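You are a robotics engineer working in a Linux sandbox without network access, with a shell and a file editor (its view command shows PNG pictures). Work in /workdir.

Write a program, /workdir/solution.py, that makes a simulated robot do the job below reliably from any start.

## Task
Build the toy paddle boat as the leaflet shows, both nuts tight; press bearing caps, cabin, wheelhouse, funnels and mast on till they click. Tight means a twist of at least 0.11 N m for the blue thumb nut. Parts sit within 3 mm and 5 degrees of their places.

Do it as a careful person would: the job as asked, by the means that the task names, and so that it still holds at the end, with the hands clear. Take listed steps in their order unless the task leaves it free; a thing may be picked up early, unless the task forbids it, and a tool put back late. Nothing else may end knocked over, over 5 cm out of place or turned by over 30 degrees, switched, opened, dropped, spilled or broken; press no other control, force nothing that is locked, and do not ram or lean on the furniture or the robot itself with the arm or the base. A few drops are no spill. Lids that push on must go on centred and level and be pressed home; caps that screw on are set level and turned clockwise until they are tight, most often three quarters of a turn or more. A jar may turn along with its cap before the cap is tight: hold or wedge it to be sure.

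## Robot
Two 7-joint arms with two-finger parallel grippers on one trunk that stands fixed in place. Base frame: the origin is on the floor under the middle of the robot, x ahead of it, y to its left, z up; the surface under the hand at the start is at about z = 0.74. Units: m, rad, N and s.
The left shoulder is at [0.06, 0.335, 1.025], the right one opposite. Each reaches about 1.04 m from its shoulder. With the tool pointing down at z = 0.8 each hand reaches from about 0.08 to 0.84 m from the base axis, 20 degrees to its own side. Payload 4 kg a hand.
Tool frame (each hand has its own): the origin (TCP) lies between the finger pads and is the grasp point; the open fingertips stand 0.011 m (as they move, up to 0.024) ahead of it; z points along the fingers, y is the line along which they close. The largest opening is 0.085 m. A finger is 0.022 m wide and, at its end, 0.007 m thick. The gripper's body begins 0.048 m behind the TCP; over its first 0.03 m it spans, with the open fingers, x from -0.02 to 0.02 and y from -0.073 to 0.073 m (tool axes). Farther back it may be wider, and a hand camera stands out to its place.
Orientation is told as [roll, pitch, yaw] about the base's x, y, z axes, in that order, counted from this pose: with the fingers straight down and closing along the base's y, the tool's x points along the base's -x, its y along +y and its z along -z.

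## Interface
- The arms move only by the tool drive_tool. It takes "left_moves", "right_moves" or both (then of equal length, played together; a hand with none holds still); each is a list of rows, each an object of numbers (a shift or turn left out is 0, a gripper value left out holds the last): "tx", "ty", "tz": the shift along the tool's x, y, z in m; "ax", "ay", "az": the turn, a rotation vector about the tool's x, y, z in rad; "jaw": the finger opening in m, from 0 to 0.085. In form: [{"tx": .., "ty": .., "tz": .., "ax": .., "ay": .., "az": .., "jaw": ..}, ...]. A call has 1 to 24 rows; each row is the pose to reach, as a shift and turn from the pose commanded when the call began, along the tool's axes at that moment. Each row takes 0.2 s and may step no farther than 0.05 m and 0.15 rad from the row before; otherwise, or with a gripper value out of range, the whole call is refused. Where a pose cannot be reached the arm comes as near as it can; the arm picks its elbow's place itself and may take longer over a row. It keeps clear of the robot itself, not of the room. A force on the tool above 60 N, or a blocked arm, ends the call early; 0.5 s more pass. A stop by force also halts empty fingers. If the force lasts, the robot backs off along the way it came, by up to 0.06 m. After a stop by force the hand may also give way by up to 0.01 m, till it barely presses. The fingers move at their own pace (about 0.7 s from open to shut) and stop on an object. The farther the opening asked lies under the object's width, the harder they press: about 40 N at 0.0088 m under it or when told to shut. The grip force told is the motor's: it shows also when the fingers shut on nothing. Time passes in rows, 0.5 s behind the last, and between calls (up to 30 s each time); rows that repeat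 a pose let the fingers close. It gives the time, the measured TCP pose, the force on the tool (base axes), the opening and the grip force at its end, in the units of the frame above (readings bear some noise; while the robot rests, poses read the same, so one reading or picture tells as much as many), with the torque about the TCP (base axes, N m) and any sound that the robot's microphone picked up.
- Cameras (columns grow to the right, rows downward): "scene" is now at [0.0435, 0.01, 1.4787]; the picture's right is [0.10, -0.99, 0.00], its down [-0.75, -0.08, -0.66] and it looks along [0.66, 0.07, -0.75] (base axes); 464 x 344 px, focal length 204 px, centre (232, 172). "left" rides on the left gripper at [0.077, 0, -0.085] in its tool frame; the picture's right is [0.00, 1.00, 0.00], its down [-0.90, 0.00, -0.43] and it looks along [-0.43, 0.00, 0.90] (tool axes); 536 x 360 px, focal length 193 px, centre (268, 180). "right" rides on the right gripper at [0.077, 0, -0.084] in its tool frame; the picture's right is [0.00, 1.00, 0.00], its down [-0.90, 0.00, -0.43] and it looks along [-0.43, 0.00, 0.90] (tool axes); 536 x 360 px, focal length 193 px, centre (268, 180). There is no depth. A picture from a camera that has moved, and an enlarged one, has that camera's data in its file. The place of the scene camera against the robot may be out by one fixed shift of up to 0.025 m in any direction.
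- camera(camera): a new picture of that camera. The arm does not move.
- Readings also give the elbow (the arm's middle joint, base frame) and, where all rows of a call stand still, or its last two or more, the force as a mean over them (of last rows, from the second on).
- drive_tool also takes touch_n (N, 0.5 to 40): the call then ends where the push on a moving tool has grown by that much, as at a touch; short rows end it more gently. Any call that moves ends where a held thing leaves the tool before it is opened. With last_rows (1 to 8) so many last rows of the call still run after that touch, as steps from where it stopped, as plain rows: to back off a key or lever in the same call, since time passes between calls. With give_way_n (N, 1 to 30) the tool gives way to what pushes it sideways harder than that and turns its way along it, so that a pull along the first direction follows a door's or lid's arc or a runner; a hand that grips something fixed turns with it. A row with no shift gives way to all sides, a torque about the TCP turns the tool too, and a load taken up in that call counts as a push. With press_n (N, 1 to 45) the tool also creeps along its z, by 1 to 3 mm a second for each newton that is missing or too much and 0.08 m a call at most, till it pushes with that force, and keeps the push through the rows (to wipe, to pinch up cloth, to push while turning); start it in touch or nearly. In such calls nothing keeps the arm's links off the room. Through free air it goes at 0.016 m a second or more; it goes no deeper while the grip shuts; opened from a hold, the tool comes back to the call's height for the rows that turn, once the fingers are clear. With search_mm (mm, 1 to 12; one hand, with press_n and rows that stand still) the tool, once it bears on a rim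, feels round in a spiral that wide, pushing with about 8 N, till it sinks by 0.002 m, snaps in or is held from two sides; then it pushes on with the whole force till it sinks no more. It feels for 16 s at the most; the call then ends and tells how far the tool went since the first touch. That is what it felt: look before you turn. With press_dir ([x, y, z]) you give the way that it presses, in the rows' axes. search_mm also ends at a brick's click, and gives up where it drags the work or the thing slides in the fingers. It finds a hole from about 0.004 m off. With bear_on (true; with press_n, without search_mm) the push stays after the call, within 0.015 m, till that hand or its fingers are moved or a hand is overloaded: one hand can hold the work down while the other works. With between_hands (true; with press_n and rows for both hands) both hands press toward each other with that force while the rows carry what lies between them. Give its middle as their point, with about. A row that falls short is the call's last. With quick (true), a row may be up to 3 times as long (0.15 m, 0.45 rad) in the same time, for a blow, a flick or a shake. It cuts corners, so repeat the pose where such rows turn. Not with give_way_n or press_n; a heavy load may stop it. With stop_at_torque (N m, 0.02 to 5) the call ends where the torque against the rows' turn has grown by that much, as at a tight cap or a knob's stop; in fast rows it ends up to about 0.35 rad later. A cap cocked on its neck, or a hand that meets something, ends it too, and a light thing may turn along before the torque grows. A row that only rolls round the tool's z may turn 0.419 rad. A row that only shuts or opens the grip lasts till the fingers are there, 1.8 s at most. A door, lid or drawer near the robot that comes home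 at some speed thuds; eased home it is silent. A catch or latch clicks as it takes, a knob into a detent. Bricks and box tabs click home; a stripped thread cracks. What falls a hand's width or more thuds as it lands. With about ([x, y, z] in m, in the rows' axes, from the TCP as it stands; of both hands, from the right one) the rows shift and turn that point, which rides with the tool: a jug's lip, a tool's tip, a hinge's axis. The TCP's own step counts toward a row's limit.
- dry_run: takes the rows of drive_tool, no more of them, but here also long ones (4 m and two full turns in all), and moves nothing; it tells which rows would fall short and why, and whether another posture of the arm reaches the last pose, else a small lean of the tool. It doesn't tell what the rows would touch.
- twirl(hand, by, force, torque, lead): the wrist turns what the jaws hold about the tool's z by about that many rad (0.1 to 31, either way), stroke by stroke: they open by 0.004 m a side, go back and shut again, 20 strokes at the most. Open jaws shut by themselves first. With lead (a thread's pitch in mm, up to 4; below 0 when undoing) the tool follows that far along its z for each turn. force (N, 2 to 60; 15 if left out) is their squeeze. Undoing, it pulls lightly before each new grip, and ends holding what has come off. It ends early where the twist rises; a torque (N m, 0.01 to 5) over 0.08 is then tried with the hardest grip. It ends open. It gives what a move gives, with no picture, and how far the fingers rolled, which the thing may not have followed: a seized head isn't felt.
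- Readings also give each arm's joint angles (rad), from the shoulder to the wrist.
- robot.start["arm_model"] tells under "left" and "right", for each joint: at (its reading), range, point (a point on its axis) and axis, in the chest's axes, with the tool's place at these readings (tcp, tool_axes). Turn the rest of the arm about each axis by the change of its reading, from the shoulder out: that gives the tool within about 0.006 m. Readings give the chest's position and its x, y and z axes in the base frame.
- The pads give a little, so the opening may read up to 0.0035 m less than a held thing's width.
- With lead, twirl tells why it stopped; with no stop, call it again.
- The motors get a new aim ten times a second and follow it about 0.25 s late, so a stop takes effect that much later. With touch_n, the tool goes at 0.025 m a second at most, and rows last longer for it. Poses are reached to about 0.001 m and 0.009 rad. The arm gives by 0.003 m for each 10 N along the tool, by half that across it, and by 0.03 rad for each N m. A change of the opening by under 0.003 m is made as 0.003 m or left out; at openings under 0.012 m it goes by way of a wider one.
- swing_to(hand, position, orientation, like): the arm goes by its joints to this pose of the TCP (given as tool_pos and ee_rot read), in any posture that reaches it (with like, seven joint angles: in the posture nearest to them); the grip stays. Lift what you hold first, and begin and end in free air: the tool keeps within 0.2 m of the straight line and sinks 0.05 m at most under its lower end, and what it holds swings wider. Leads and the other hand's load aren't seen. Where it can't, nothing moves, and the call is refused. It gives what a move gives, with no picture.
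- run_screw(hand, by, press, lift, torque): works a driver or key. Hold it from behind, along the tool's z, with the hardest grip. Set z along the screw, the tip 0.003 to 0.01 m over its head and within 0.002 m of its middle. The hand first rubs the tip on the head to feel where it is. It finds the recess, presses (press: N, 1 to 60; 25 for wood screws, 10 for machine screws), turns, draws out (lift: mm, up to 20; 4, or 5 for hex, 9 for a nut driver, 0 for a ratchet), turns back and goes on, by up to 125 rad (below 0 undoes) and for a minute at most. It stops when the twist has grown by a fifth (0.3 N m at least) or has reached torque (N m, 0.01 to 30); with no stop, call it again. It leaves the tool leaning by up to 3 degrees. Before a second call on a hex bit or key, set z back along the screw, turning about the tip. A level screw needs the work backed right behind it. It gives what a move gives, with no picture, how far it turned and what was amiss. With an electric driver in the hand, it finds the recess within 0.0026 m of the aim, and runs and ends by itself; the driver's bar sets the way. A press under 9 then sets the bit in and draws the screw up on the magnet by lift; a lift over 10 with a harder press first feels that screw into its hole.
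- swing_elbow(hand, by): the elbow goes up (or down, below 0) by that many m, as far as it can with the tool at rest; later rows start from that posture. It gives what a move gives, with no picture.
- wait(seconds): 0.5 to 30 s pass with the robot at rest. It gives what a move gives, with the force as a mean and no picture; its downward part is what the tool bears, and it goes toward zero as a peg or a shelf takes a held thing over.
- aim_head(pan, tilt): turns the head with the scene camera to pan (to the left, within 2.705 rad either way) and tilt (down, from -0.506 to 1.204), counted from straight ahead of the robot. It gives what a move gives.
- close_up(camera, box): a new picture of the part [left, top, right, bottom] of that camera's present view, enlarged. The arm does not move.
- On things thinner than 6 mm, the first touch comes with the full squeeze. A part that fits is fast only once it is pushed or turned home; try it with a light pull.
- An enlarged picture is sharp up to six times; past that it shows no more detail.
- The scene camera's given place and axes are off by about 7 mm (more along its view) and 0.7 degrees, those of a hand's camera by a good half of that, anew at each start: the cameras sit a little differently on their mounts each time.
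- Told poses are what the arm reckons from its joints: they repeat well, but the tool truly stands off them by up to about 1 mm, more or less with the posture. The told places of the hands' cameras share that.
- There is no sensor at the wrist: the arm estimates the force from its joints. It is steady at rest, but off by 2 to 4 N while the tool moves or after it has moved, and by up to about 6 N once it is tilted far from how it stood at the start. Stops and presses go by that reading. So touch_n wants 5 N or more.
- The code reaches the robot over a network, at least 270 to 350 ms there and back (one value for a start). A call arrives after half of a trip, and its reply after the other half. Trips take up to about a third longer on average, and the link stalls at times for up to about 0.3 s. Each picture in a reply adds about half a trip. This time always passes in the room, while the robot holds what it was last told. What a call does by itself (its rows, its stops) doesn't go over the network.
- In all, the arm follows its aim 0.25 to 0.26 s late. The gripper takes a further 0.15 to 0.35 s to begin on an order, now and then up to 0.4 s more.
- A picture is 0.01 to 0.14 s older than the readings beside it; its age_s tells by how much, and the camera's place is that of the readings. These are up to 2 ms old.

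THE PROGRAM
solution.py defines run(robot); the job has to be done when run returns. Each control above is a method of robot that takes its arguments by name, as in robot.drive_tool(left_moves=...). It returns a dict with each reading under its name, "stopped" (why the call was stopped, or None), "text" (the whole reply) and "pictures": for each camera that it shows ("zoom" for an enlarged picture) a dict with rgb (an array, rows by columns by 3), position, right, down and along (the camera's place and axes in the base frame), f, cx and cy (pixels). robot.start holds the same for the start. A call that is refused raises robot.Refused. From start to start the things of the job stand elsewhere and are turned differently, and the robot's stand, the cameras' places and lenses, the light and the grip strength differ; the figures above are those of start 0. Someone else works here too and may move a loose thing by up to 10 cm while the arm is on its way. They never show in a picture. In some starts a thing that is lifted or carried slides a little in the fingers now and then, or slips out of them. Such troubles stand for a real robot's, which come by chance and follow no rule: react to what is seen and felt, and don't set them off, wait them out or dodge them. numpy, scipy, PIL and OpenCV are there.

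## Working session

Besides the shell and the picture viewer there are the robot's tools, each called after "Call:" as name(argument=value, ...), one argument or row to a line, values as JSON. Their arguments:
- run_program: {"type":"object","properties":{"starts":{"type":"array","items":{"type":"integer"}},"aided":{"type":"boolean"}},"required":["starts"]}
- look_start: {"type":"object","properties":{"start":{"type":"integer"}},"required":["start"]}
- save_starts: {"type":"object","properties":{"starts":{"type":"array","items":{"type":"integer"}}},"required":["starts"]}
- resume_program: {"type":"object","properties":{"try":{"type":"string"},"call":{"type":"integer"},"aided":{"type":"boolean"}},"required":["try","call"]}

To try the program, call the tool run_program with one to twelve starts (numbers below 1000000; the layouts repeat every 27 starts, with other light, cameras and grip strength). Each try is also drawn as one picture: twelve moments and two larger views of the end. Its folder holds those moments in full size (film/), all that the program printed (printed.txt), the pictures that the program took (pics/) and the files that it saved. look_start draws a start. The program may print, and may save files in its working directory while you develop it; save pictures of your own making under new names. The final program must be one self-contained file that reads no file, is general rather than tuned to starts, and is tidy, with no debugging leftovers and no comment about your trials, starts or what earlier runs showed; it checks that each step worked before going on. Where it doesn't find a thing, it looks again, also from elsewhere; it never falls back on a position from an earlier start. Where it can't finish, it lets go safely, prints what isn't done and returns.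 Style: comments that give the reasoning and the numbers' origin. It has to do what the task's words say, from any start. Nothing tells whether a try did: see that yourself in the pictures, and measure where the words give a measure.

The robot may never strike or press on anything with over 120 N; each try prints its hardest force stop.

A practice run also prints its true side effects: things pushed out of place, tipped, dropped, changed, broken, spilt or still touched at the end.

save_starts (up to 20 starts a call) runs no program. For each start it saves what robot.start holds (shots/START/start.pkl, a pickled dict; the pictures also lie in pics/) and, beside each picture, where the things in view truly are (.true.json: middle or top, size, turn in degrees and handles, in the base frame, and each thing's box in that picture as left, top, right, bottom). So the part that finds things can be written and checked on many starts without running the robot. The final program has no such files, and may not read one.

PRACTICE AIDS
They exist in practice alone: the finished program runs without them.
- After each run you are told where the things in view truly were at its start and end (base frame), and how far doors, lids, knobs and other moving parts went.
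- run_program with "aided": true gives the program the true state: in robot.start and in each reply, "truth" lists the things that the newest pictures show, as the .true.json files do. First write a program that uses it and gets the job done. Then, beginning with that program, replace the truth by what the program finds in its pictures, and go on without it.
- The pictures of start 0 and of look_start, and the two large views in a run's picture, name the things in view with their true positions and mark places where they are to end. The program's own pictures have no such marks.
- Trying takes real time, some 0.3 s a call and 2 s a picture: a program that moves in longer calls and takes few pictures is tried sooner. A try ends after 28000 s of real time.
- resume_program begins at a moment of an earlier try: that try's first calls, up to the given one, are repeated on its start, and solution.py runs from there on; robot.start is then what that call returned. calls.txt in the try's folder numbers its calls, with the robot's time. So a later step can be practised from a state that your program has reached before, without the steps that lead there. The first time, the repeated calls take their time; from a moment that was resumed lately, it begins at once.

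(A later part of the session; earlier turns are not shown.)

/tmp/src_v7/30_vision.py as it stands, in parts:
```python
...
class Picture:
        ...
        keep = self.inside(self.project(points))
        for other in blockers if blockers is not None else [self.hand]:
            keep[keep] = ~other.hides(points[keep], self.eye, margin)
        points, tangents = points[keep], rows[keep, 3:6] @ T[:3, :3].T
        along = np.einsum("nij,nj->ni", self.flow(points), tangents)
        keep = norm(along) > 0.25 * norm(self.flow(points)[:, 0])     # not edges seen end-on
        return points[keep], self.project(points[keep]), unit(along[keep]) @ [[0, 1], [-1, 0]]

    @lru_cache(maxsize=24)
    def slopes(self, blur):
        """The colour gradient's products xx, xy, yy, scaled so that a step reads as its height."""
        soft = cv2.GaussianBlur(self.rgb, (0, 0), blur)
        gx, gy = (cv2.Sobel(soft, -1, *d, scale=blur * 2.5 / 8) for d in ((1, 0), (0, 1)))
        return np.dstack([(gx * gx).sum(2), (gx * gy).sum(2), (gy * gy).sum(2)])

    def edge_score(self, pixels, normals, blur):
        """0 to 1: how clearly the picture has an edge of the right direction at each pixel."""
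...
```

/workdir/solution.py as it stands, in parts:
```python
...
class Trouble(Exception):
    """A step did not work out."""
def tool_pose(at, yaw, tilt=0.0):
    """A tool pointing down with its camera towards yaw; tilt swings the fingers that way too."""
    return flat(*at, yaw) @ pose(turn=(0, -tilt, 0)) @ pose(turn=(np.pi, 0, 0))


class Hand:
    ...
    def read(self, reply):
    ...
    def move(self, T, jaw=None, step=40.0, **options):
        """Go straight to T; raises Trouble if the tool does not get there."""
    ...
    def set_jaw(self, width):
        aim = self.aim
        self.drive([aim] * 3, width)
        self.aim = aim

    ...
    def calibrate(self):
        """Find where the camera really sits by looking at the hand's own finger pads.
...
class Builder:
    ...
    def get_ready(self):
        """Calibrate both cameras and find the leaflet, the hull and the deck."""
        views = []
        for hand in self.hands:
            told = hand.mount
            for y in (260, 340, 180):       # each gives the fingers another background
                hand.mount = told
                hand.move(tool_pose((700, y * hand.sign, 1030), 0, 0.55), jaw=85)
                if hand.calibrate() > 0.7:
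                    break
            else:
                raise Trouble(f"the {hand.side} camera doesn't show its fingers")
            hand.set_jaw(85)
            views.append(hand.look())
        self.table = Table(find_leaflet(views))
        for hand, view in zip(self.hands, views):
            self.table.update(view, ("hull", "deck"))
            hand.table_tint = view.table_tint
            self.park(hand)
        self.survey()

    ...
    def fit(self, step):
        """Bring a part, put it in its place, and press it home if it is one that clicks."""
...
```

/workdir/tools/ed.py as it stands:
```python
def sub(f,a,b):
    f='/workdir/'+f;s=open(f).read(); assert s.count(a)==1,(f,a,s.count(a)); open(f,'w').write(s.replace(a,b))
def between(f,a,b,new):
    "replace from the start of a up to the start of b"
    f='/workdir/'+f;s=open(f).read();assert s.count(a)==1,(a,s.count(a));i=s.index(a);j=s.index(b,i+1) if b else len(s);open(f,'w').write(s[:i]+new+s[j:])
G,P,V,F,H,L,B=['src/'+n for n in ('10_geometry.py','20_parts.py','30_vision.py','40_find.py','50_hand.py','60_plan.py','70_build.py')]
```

```bash
cd /workdir && python3 - <<'E'
exec(open('tools/ed.py').read())
between(B,"            told = hand.mount\n","            hand.set_jaw(85)\n            views.append",'''            told, fits = hand.mount, []
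            for y in (260, 340, 180):       # each gives the fingers another background
                hand.mount = told
                hand.move(tool_pose((700, y * hand.sign, 1030), 0, 0.55), jaw=85)
                fits.append((hand.calibrate(), hand.mount))
                if fits[-1][0] > 0.8:       # a true fit finds some 0.9 of the pads' edges, a false one under 0.7
                    break
            support, hand.mount = max(fits, key=lambda fit: fit[0])
            if support < 0.6:
                raise Trouble(f"the {hand.side} camera doesn't show its fingers")
''')
sub(V,"@lru_cache(maxsize=24)","@lru_cache(maxsize=16)")
E
python3 tools/final.py; sed -n 45,70p src/30_vision.py; cp solution.py /tmp/final_v8.py; rm -rf /tmp/src_v8; cp -r src /tmp/src_v8; ls runs/035_start162 | head -30; grep -n -i -E "trouble|sight|rescue|drop|inject|odd" runs/035_start162/log.txt | cut -c1-260 | head -60
```

```text
2020 lines; long: []
[]
        """The edge points of a shape at pose T that show here, their pixels and their normals."""
        rows = shape.edges[shape.edges_seen(apply(inv(T), self.eye))]
        points = apply(T, rows[:, :3])
        keep = self.inside(self.project(points))
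        for other in blockers if blockers is not None else [self.hand]:
            keep[keep] = ~other.hides(points[keep], self.eye, margin)
        points, tangents = points[keep], rows[keep, 3:6] @ T[:3, :3].T
        along = np.einsum("nij,nj->ni", self.flow(points), tangents)
        keep = norm(along) > 0.25 * norm(self.flow(points)[:, 0])     # not edges seen end-on
        return points[keep], self.project(points[keep]), unit(along[keep]) @ [[0, 1], [-1, 0]]

    @lru_cache(maxsize=16)
    def slopes(self, blur):
        """The colour gradient's products xx, xy, yy, scaled so that a step reads as its height."""
        soft = cv2.GaussianBlur(self.rgb, (0, 0), blur)
        gx, gy = (cv2.Sobel(soft, -1, *d, scale=blur * 2.5 / 8) for d in ((1, 0), (0, 1)))
        return np.dstack([(gx * gx).sum(2), (gx * gy).sum(2), (gy * gy).sum(2)])

    def edge_score(self, pixels, normals, blur):
        """0 to 1: how clearly the picture has an edge of the right direction at each pixel."""
        index = np.clip(np.rint(pixels).astype(int), 0, self.size - 1)
        xx, xy, yy = np.moveaxis(self.slopes(round(max(blur, 0.8), 1))[index[..., 1], index[..., 0]], -1, 0)
        nx, ny = normals.T.astype(np.float32)
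        across = xx * (nx * nx) + xy * (2 * nx * ny) + yy * (ny * ny)
        step = np.maximum(np.sqrt(np.maximum(across, 0)) - np.sqrt(np.maximum(xx + yy - across, 0)), 0)
        return step / (step + 25) * self.inside(pixels, 0)
calls.pkl
calls.txt
ck_1018.pkl
ck_1039.pkl
ck_1071.pkl
ck_1094.pkl
ck_1119.pkl
ck_1141.pkl
ck_1164.pkl
ck_1175.pkl
ck_1227.pkl
ck_126.pkl
ck_1345.pkl
ck_171.pkl
ck_216.pkl
ck_261.pkl
ck_306.pkl
ck_356.pkl
ck_37.pkl
ck_375.pkl
ck_40.pkl
ck_420.pkl
ck_498.pkl
ck_576.pkl
ck_653.pkl
ck_705.pkl
ck_725.pkl
ck_756.pkl
ck_787.pkl
ck_798.pkl
39:* drops {6: 0.8726874851373683, 16: 0.6967430414980373, 0: 0.549564917338603} {8: (25.290911126522197, 4.1589907966518105, np.float64(-0.0)), 0: (78.64035092819219, 1.210647149172542, np.float64(0.06536614482968434))}
49:* TROUBLE the boat is not where it was
101:* DEV DROP weight [675.6  31.4 842. ]
102:* TROUBLE let go on purpose
142:* odd weight [array([670.93,  89.16]), array([603.88, 130.11]), array([ 947.08, -133.36]), array([ 906.87, -131.7 ]), array([943.58, 297.59]), array([ 848.37, -112.3 ]), array([677.7 , -78.39]), array([895.15, 298.65]), array([848.33, -60.01])]
181:* sight weight [670.93  89.16 760.  ] [667.28  78.72 770.61] 0.399 [ 0.95 -0.08 -0.31] [669.64  81.34 763.72] 749.524
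182:* TROUBLE no hand can get the weight out and upright
222:* odd weight [array([670.3,  88.8]), array([602.81, 129.21]), array([679.72, -79.5 ]), array([ 946.44, -132.76]), array([ 904.61, -132.04]), array([947.34, 299.48]), array([ 691.66, -262.49]), array([ 848.23, -125.2 ]), array([904.67, 299.47])]
261:* sight weight [670.3  88.8 760. ] [667.73  78.52 770.86] 0.432 [ 0.95 -0.08 -0.29] [669.27  80.75 762.74] 748.634
262:* TROUBLE no hand can get the weight out and upright
302:* odd weight [array([670.77,  90.14]), array([604.91, 131.37]), array([ 942.4 , -132.15]), array([ 898.9, -131.1]), array([948.87, 299.65]), array([906.56, 297.76]), array([ 810.98, -245.47]), array([ 847.58, -115.79]), array([679.69, -77.65])]
341:* sight weight [670.77  90.14 760.  ] [668.08  78.29 770.53] 0.428 [-0.96  0.03 -0.29] [669.86  80.56 763.56] 749.468
342:* TROUBLE no hand can get the weight out and upright
382:* odd weight [array([670.63,  88.18]), array([603.86, 129.77]), array([678.83, -79.44]), array([ 947.11, -132.95]), array([ 900.66, -131.91]), array([954.49, 299.65]), array([912.23, 299.68]), array([ 848.25, -126.09]), array([ 692.15, -262.5 ])]
421:* sight weight [670.63  88.18 760.  ] [667.78  78.73 769.8 ] 0.43 [ 0.96 -0.01 -0.29] [669.6   80.77 762.32] 748.218
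422:* TROUBLE no hand can get the weight out and upright
462:* odd weight [array([670.67,  87.66]), array([603.93, 130.05]), array([ 937.75, -133.36]), array([ 892.51, -132.52]), array([ 848.34, -112.94]), array([949.79, 296.57]), array([848.58, -72.05]), array([898.01, 300.02]), array([848.8 , -18.21])]
501:* sight weight [670.67  87.66 760.  ] [667.67  78.66 770.1 ] 0.417 [-0.96  0.03  0.29] [669.54  80.65 762.51] 748.422
502:* TROUBLE no hand can get the weight out and upright
542:* odd weight [array([670.45,  89.33]), array([602.43, 129.61]), array([ 933.92, -131.91]), array([678.48, -79.12]), array([ 893.35, -131.37]), array([953.57, 297.33]), array([900.4 , 300.46]), array([706.12,  26.54]), array([688.54, 387.77])]
581:* sight weight [670.45  89.33 760.  ] [668.5   78.68 770.4 ] 0.423 [-0.96  0.01 -0.29] [669.65  80.84 762.36] 748.298
582:* TROUBLE no hand can get the weight out and upright
693:* TROUBLE the float doesn't go into its place
765:* sight float [676.16 457.89 753.9 ] [675.98 457.4  758.37] 0.606 [-0.  0. -1.] [675.94 457.66 753.7 ] 740.0
837:* TROUBLE the float doesn't go into its place
910:* sight float [676.83 457.85 753.91] [676.8  457.26 758.38] 0.592 [ 0.01 -0.01 -1.  ] [676.86 457.41 754.03] 740.0
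981:* TROUBLE the float doesn't go into its place
1053:* sight float [678.39 458.03 753.9 ] [678.09 457.71 758.61] 0.6 [ 0.01  0.   -1.  ] [678.13 457.92 753.88] 740.0
1124:* TROUBLE the float doesn't go into its place
1196:* sight float [679.5  458.75 753.89] [678.79 458.14 758.42] 0.588 [ 0.01 -0.   -1.  ] [678.79 458.48 753.91] 740.0
1362:* DEV DROP deck [587.1  19.3 837.5]
1363:* TROUBLE let go on purpose
1448:* sight deck [554.6  -19.81 748.01] [568.11 -20.41 756.  ] 0.631 [ 0.1  -0.    0.99] [555.94 -18.4  757.99] 740.0
1449:* odd ring [array([689.64, 140.21]), array([645.93, 116.76])]
1489:* sight ring [689.64 140.21 760.  ] [692.64 128.21 778.5 ] 0.005 [-1.   -0.03  0.07] [679.29 114.98 767.18] 750.092
1528:* sight ring [645.93 116.76 760.  ] [640.93 117.76 782.  ] 0.001 [-0.96 -0.01 -0.29] [656.4  110.23 775.1 ] 758.265
1996:* DEV DROP mast [626.9  40.4 899.2]
1997:* TROUBLE let go on purpose
2037:* odd mast [array([650.55, -18.78])]
2077:* sight mast [650.55 -18.78 760.  ] [650.74 -45.03 801.19] 0.542 [-0.09 -0.03  1.  ] [652.53 -44.71 816.06] 791.833
2078:* rescue mast right 11.233 Pinch(axis=1, width=7.7, point=(0, 0, 25.5), slack=(0, 0, 0)) 19.7 take [ 0.  0. -1.] 0.338 put [ 0.1  0.  -1. ] 0.262 [ 602.58 -160.01  740.  ] [-0.  0.  1.]
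2086:* TROUBLE the fingers did not close on the mast
2126:* odd mast [array([651.41, -17.62]), array([606.65, 127.84])]
2166:* sight mast [651.41 -17.62 760.  ] [650.66 -45.37 802.12] 0.505 [-0.1   0.04 -0.99] [649.   -46.12 778.83] 755.087
2167:* rescue mast right 72.431 Pinch(axis=1, width=18.2, point=(0, 0, 6), slack=(0, 0, 0)) 30.2 take [-0.29  0.1  -0.95] -1.484 put [ 0.95  0.   -0.32] 1.833 [ 608.65 -182.65  749.1 ] [0.97 0.26 0.  ]
2223:* sight mast [ 602.58 -160.    749.11] [ 616.26 -180.16  748.35] 0.553 [-1.    0.   -0.06] [ 619.4  -195.71  748.08] 740.0
2224:* rescue mast right 21.586 Pinch(axis=1, width=7.7, point=(0, 0, 25.5), slack=(0, 0, 0)) 19.7 take [-0.43  0.   -0.9 ] -1.358 put [ 0.93  0.   -0.38] 1.833 [ 602.59 -160.    740.  ] [-0. -0.  1.]
2280:* sight mast [ 602.58 -160.    763.45] [ 601.87 -159.82  753.27] 0.542 [0. 0. 1.] [ 602.67 -159.77  763.46] 740.0
```

```bash
cd /workdir && sed -n 275,356p src/70_build.py; cat dev/inject.py; cat tools/shots.py; df -h /workdir | tail -1; free -m
```

```text
            self.lift_off(plan)
            hand.tried.append(goal() @ plan.put)
            load, eye = apply(hand.T, hand.load.points), (hand.T @ hand.mount)[:3, 3]
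            if np.any([t.body.hides(load[::5], eye) for t in self.table.things], 0).mean() > 0.3:
                hand.move(self.over_boat(hand, hand.T))     # a neighbour hides it down here
            self.measure_load(hand, hand.look(self.near_load(hand)), lifted=False)
            # From here on the part counts as held the way it is to be put down.
            hand.load.T = hand.load.T @ plan.take @ inv(plan.put)
            return hand
        raise Trouble(f"the {kind} can't be taken")

    def near_load(self, hand, room=7):
        points = apply(hand.T, hand.load.points)
        return np.vstack([points + room, points - room])

    def measure_load(self, hand, picture, lifted):
        """Fit the held part's pose. Till it is lifted, the table keeps it level and tells its height."""
        load = hand.load
        axes = flat(yaw=yaw_of(hand.T))[:3, :3]     # along the heading, the jaws and the vertical
        spin = (0.004 if lifted else 0.015) if KINDS[load.kind].period else 1e-4
        T = hand.T @ load.T
        blockers = self.table.blockers(picture, T[:3, 3], self.table.things)
        spread = (0.2, 0.15, 0.6) if lifted else (1.0, 0.4, 0.15)
        seen = refine(load.shape, Guess(T, spread + (0.004, 0.004, spin), axes), picture, blockers)
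        note("load", load.kind, seen.support, (seen.at - T[:3, 3]) @ axes, turn_of(seen.T @ inv(T)) @ axes * 1000, np.sqrt(np.diag(seen.cov))[:3])
        # It may have slid along the pads or swivelled between them, if that fits clearly better.
        pads = hand.T @ pose((0, 0, tip_ahead(hand.width) - 6))
        for swivel in (0, 6) if lifted else (0,):
            if seen.support > 0.7:
                break
            poses = [pads @ pose(turn=(0, 0.05 * k, 0)) @ inv(pads) @ T for k in range(-swivel, swivel + 1)]
            start = hunt(load.shape, poses, grid((8, 0.8), (0, 1), (8 * lifted, 0.8)) @ axes.T, picture, blockers, 0.8)
            spread = (2, 0.3, 1 if lifted else 0.15, 0.004, 0.05 if swivel else 0.004, spin)
            slid = refine(load.shape, Guess(start, spread, axes), picture, blockers)
            note("slid", load.kind, swivel, slid.support, (slid.at - T[:3, 3]) @ axes, turn_of(slid.T @ inv(T)) @ axes * 1000)
            seen = slid if slid.support > seen.support + 0.15 else seen
        trace(picture, load.shape, seen.T, blockers)
        if seen.support < 0.45:
            raise Trouble(f"the {load.kind} is not in the fingers as it should be")
        load.T = inv(hand.T) @ seen.T

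    def let_go(self, hand, room=5):
        hand.set_jaw(hand.width + room)
        hand.load = None
        hand.rise(45)

    def set_down(self, hand, T, room=5):
        """Put the held part down on the table, which it meets with the tool at about T."""
        self.travel(hand, shifted(T, (0, 0, 12)))
        hand.creep(shifted(T, (0, 0, -4)), 5)
        self.let_go(hand, room)

    def shift_boat(self, leave=np.zeros((0, 3))):
        """Slide the boat off these points, or else nearer if an upright hand can hardly reach a stud."""
        boat = self.find("hull")[0]
        reach = stud_reach(self.hands, boat.T).min()
        note("spare", stud_reach(self.hands, boat.T))
        if reach > 35 and not len(leave):
            return
        berth = plan_berth(self.hands, boat, self.table, leave)
        note("berth", berth[:3, 3], yaw_of(berth), stud_reach(self.hands, berth))
        gain = norm(berth[:3, 3] - boat.at) if len(leave) else stud_reach(self.hands, berth).min() - reach
        grips = [BOAT_GRIPS[kind] for kind, _ in self.fitted if kind in BOAT_GRIPS][-1]
        plan = plan_move(self.hands, boat, berth, self.table, grips) if gain > 10 else None
        if not plan:
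            return
        hand = plan.hand
        self.use(hand)
        self.travel(hand, self.over_boat(hand, boat.T @ plan.take), jaw=60)
        self.locate_boat(hand)
        self.grasp(plan)
        hand.move(berth @ inv(boat.T) @ hand.aim, step=8)
        boat.T = berth
        self.let_go(hand)
        self.locate_boat(hand)

    # ------------------------------------------------------------ fitting a part

    def aim(self, hand, step):
        """From a close look, the tool pose that puts the held part in its place."""
        place = self.place_of(step)
        seat = apply(self.boat.T @ place, grid((24, 24), (24, 24)))
# development test: the hand lets go of some parts on purpose while carrying them
ARMED=[];DROPS=3;SHIFT=[]
_move=Hand.move
def _dropping_move(self,T,jaw=None,**k):
    if self.load and ARMED and norm((T[:3,3]-self.at)[:2])>25:
        share=ARMED[0]
        if share>1: ARMED[0]=share-1
        else:
            ARMED.pop();poses=self.line(T,40)[:20]+[T]*3;cut=int(share*(len(poses)-3))
            if cut: self.drive(poses[:cut])
            self.drive(poses[cut:cut+4],min(85,self.width+22));note('DEV DROP',self.load.kind,self.at)
            raise Trouble('let go on purpose')
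    return _move(self,T,jaw,**k)
Hand.move=_dropping_move
_locate=Builder.locate_boat
def _wrong_locate(b,hand):
    if SHIFT:
        d,a,y=SHIFT.pop();note('DEV SHIFT',d,a,y,'truly',b.boat.at,yaw_of(b.boat.T))
        move=lambda T: shifted(T,(d*np.cos(a),d*np.sin(a),0))@flat(yaw=y)
        b.boat.T=move(b.boat.T)
    _locate(b,hand)
Builder.locate_boat=_wrong_locate
_recover=Builder.recover
def _saving_recover(b,kind):
    b.extra['recover']=kind;save(b,'recover '+kind);b.extra['recover']=None
    _recover(b,kind);note('recovered',kind)
Builder.recover=_saving_recover
def run(robot):
    if STATE:
        b=restore(robot)
        if b.extra['recover']:
            kind=b.extra['recover'];b.extra['recover']=None;b.extra['drops'].pop(b.extra['k'],None)
            try: _recover(b,kind);note('recovered',kind)
            except Trouble as e:
                note('TROUBLE',e)
                try: _recover(b,kind)
                except Trouble as e: note('TROUBLE',e)
            if ONLY: b.persist(b.fit,STEPS[b.extra['k']]);b.free_hands();return
    else:
        b=Builder(robot);b.get_ready()
        rng=np.random.default_rng(int(abs(b.boat.at[0]*700+b.boat.at[1]*100)))
        b.extra=dict(k=0,recover=None,drops={int(k):rng.uniform(0,1.4) for k in rng.choice(len(STEPS),DROPS,replace=False)})
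        b.extra['shifts']={int(k):(rng.uniform(12,90),rng.uniform(0,6.3),rng.uniform(-.3,.3)*rng.integers(2)) for k in rng.choice(len(STEPS),2,replace=False)}
        note('drops',b.extra['drops'],b.extra['shifts']);save(b,'survey')
    for k,step in list(enumerate(STEPS))[b.extra['k']:]:
        note('=== step',k,step.kind);b.extra['k']=k
        ARMED[:]=[b.extra['drops'].pop(k)] if k in b.extra['drops'] else []
        SHIFT[:]=[b.extra['shifts'].pop(k)] if k in b.extra.get('shifts',{}) else []
        try:
            b.persist(b.fit,step)
            if step.fit=='screw': b.persist(b.tighten,step)
        except Trouble as e:
            note('GIVEN UP',step.kind);print('GIVEN UP',step.kind)
            if step.kind in('deck','cabin','wheelhouse'): break
            b.free_hands();b.table.left[step.kind]-=1;b.table.things=[t for t in b.table.things if standing(t)]
        b.extra['k']=k+1;save(b,'step %d'%k)
    b.free_hands()
ONLY=True
import sys,pickle,numpy as np,cv2
# usage: shots.py run cols scale idx...   (pictures are shown turned by 180 degrees)
S=pickle.load(open(f'/workdir/runs/{sys.argv[1]}/shots.pkl','rb'))
cols=int(sys.argv[2]);sc=float(sys.argv[3])
idx=[]
for a in sys.argv[4:]:
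    if ':' in a: i,j=a.split(':');idx+=list(range(int(i),min(int(j),len(S))))
    else: idx.append(int(a))
ims=[]
for i in idx:
    im=np.zeros((360,536,3),np.uint8);x=S[i]['rgb'][:360,:536];im[:x.shape[0],:x.shape[1]]=x
    im=cv2.resize(im,None,fx=sc,fy=sc,interpolation=cv2.INTER_CUBIC if sc>1 else cv2.INTER_AREA)
    for m,c in zip(S[i].get('marks',[]),((0,255,0),(255,0,255),(0,255,255))):
        for q in m: im[min(int((q[1]+.5)*sc),im.shape[0]-1),min(int((q[0]+.5)*sc),im.shape[1]-1)]=c
    cv2.putText(im,f"{i} {S[i]['tag']}",(4,16),0,0.55,(255,255,0),1);ims.append(im)
while len(ims)%cols: ims.append(ims[0]*0)
cv2.imwrite('/workdir/view/a.png',np.vstack([np.hstack(ims[i:i+cols]) for i in range(0,len(ims),cols)])[:,:,::-1])
print(len(S))
/dev/vda        252G  5.1G   77G   7% /
               total        used        free      shared  buff/cache   available
Mem:            3984         340        2830          13        1044        3644
Swap:              0           0           0
```

```bash
cd /workdir && sed -n 143,182p runs/035_start162/log.txt | cut -c1-200; python3 - <<'E'
import pickle
S=pickle.load(open('runs/035_start162/shots.pkl','rb'))
print(len(S),[(i,s['tag']) for i,s in enumerate(S[:70])])
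E
```

```text
  #119 l drive n=7 d=[-133.7, -51.5, 171.0, 365.4] jaw=0.085 -> [518.7 152.3 908.2] F [0.2, 0.7, 0.5] Tz 0.1 w 85.2 0.1  
  #120 picture 62 zoom 3.4
  #121 l drive n=5 d=[114.8, -104.5, 36.0, 1.1] jaw=0.085 -> [669.4 204.4 907.9] F [-0.9, 1.4, 1.1] Tz 0.15 w 85.2 0.1  
  #122 picture 63 zoom 3.7
  #123 l drive n=5 d=[67.0, 105.0, 20.5, -1.6] jaw=0.085 -> [695.   80.9 907.6] F [-0.5, 2.1, 1.1] Tz 0.15 w 85.2 0.1  
  #124 picture 64 zoom 3.9
  #125 l drive n=5 d=[-66.6, 105.2, -20.9, -1.6] jaw=0.085 -> [591.8   9.1 907.8] F [0.6, 1.9, 0.8] Tz 0.06 w 85.2 0.1  
  #126 picture 65 zoom 3.7
*    pose 0.271 -10.65 178.162 [668.01  79.04 759.76]
*    pose 0.243 0.246 162.253 [669.5   77.84 760.42]
*    pose 0.232 2.207 2.267 [668.17  78.92 759.61]
*    pose 0.236 -0.621 17.362 [669.48  77.85 760.36]
*    pose 0.25 3.536 175.941 [668.21  78.4  759.53]
*    pose 0.253 9.839 178.322 [668.09  78.48 759.4 ]
*    pose 0.255 12.279 170.478 [668.75  79.18 760.43]
*    pose 0.244 1.72 160.34 [669.59  77.69 760.14]
*    pose 0.285 12.243 144.95 [671.74  81.75 760.41]
*    pose 0.292 15.556 145.551 [671.82  81.83 760.55]
*    pose 0.389 142.759 71.993 [669.65  81.35 763.7 ]
*    pose 0.387 140.872 107.948 [669.64  81.34 763.69]
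*    pose 0.391 140.47 107.974 [669.65  81.35 763.68]
*    pose 0.392 139.035 107.988 [669.66  81.35 763.68]
*    pose 0.391 141.979 72.06 [669.64  81.34 763.69]
*    pose 0.392 138.544 107.99 [669.65  81.35 763.67]
*    pose 0.39 140.149 72.047 [669.64  81.33 763.69]
*    pose 0.39 142.807 72.064 [669.64  81.34 763.7 ]
*    pose 0.39 142.48 72.065 [669.64  81.34 763.7 ]
*    pose 0.399 142.8 107.936 [669.64  81.34 763.72]
*    pose 0.233 7.531 165.942 [668.82  79.6  761.04]
*    pose 0.225 4.926 16.992 [668.93  79.96 761.73]
*    pose 0.214 17.36 99.354 [668.92  80.45 760.28]
*    pose 0.214 13.627 80.648 [668.92  80.45 760.27]
*    pose 0.399 142.728 107.934 [669.64  81.34 763.72]
*    pose 0.39 141.913 72.064 [669.64  81.34 763.7 ]
*    pose 0.231 -2.131 158.964 [669.52  81.32 764.63]
*    pose 0.223 -4.186 21.009 [669.52  81.31 764.63]
*    pose 0.219 4.817 93.963 [669.37  81.36 762.25]
*    pose 0.214 4.031 86.215 [669.36  81.37 762.23]
* sight weight [670.93  89.16 760.  ] [667.28  78.72 770.61] 0.399 [ 0.95 -0.08 -0.31] [669.64  81.34 763.72] 749.524
* TROUBLE no hand can get the weight out and upright
522 [(0, '#3'), (1, '#5'), (2, '#6'), (3, '#8'), (4, '#10'), (5, '#13'), (6, '#15'), (7, '#16'), (8, '#18'), (9, '#20'), (10, '#24'), (11, '#25'), (12, '#26'), (13, '#28'), (14, '#29'), (15, '#30'), (16, '#33'), (17, '#34'), (18, '#35'), (19, '#36'), (20, '#37'), (21, '#40'), (22, '#47'), (23, '#48'), (24, '#49'), (25, '#51'), (26, '#52'), (27, '#53'), (28, '#56'), (29, '#57'), (30, '#58'), (31, '#59'), (32, '#60'), (33, '#63'), (34, '#70'), (35, '#73'), (36, '#74'), (37, '#78'), (38, '#88'), (39, '#89'), (40, '#90'), (41, '#92'), (42, '#93'), (43, '#94'), (44, '#97'), (45, '#98'), (46, '#99'), (47, '#100'), (48, '#101'), (49, '#103'), (50, '#104'), (51, '#105'), (52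, '#106'), (53, '#107'), (54, '#110'), (55, '#111'), (56, '#112'), (57, '#113'), (58, '#114'), (59, '#116'), (60, '#117'), (61, '#118'), (62, '#120'), (63, '#122'), (64, '#124'), (65, '#126'), (66, '#133'), (67, '#134'), (68, '#135'), (69, '#137')]
```

```bash
cd /workdir && python3 tools/shots.py 035_start162 2 1.3 62 63 64 65
```

```text
522
```

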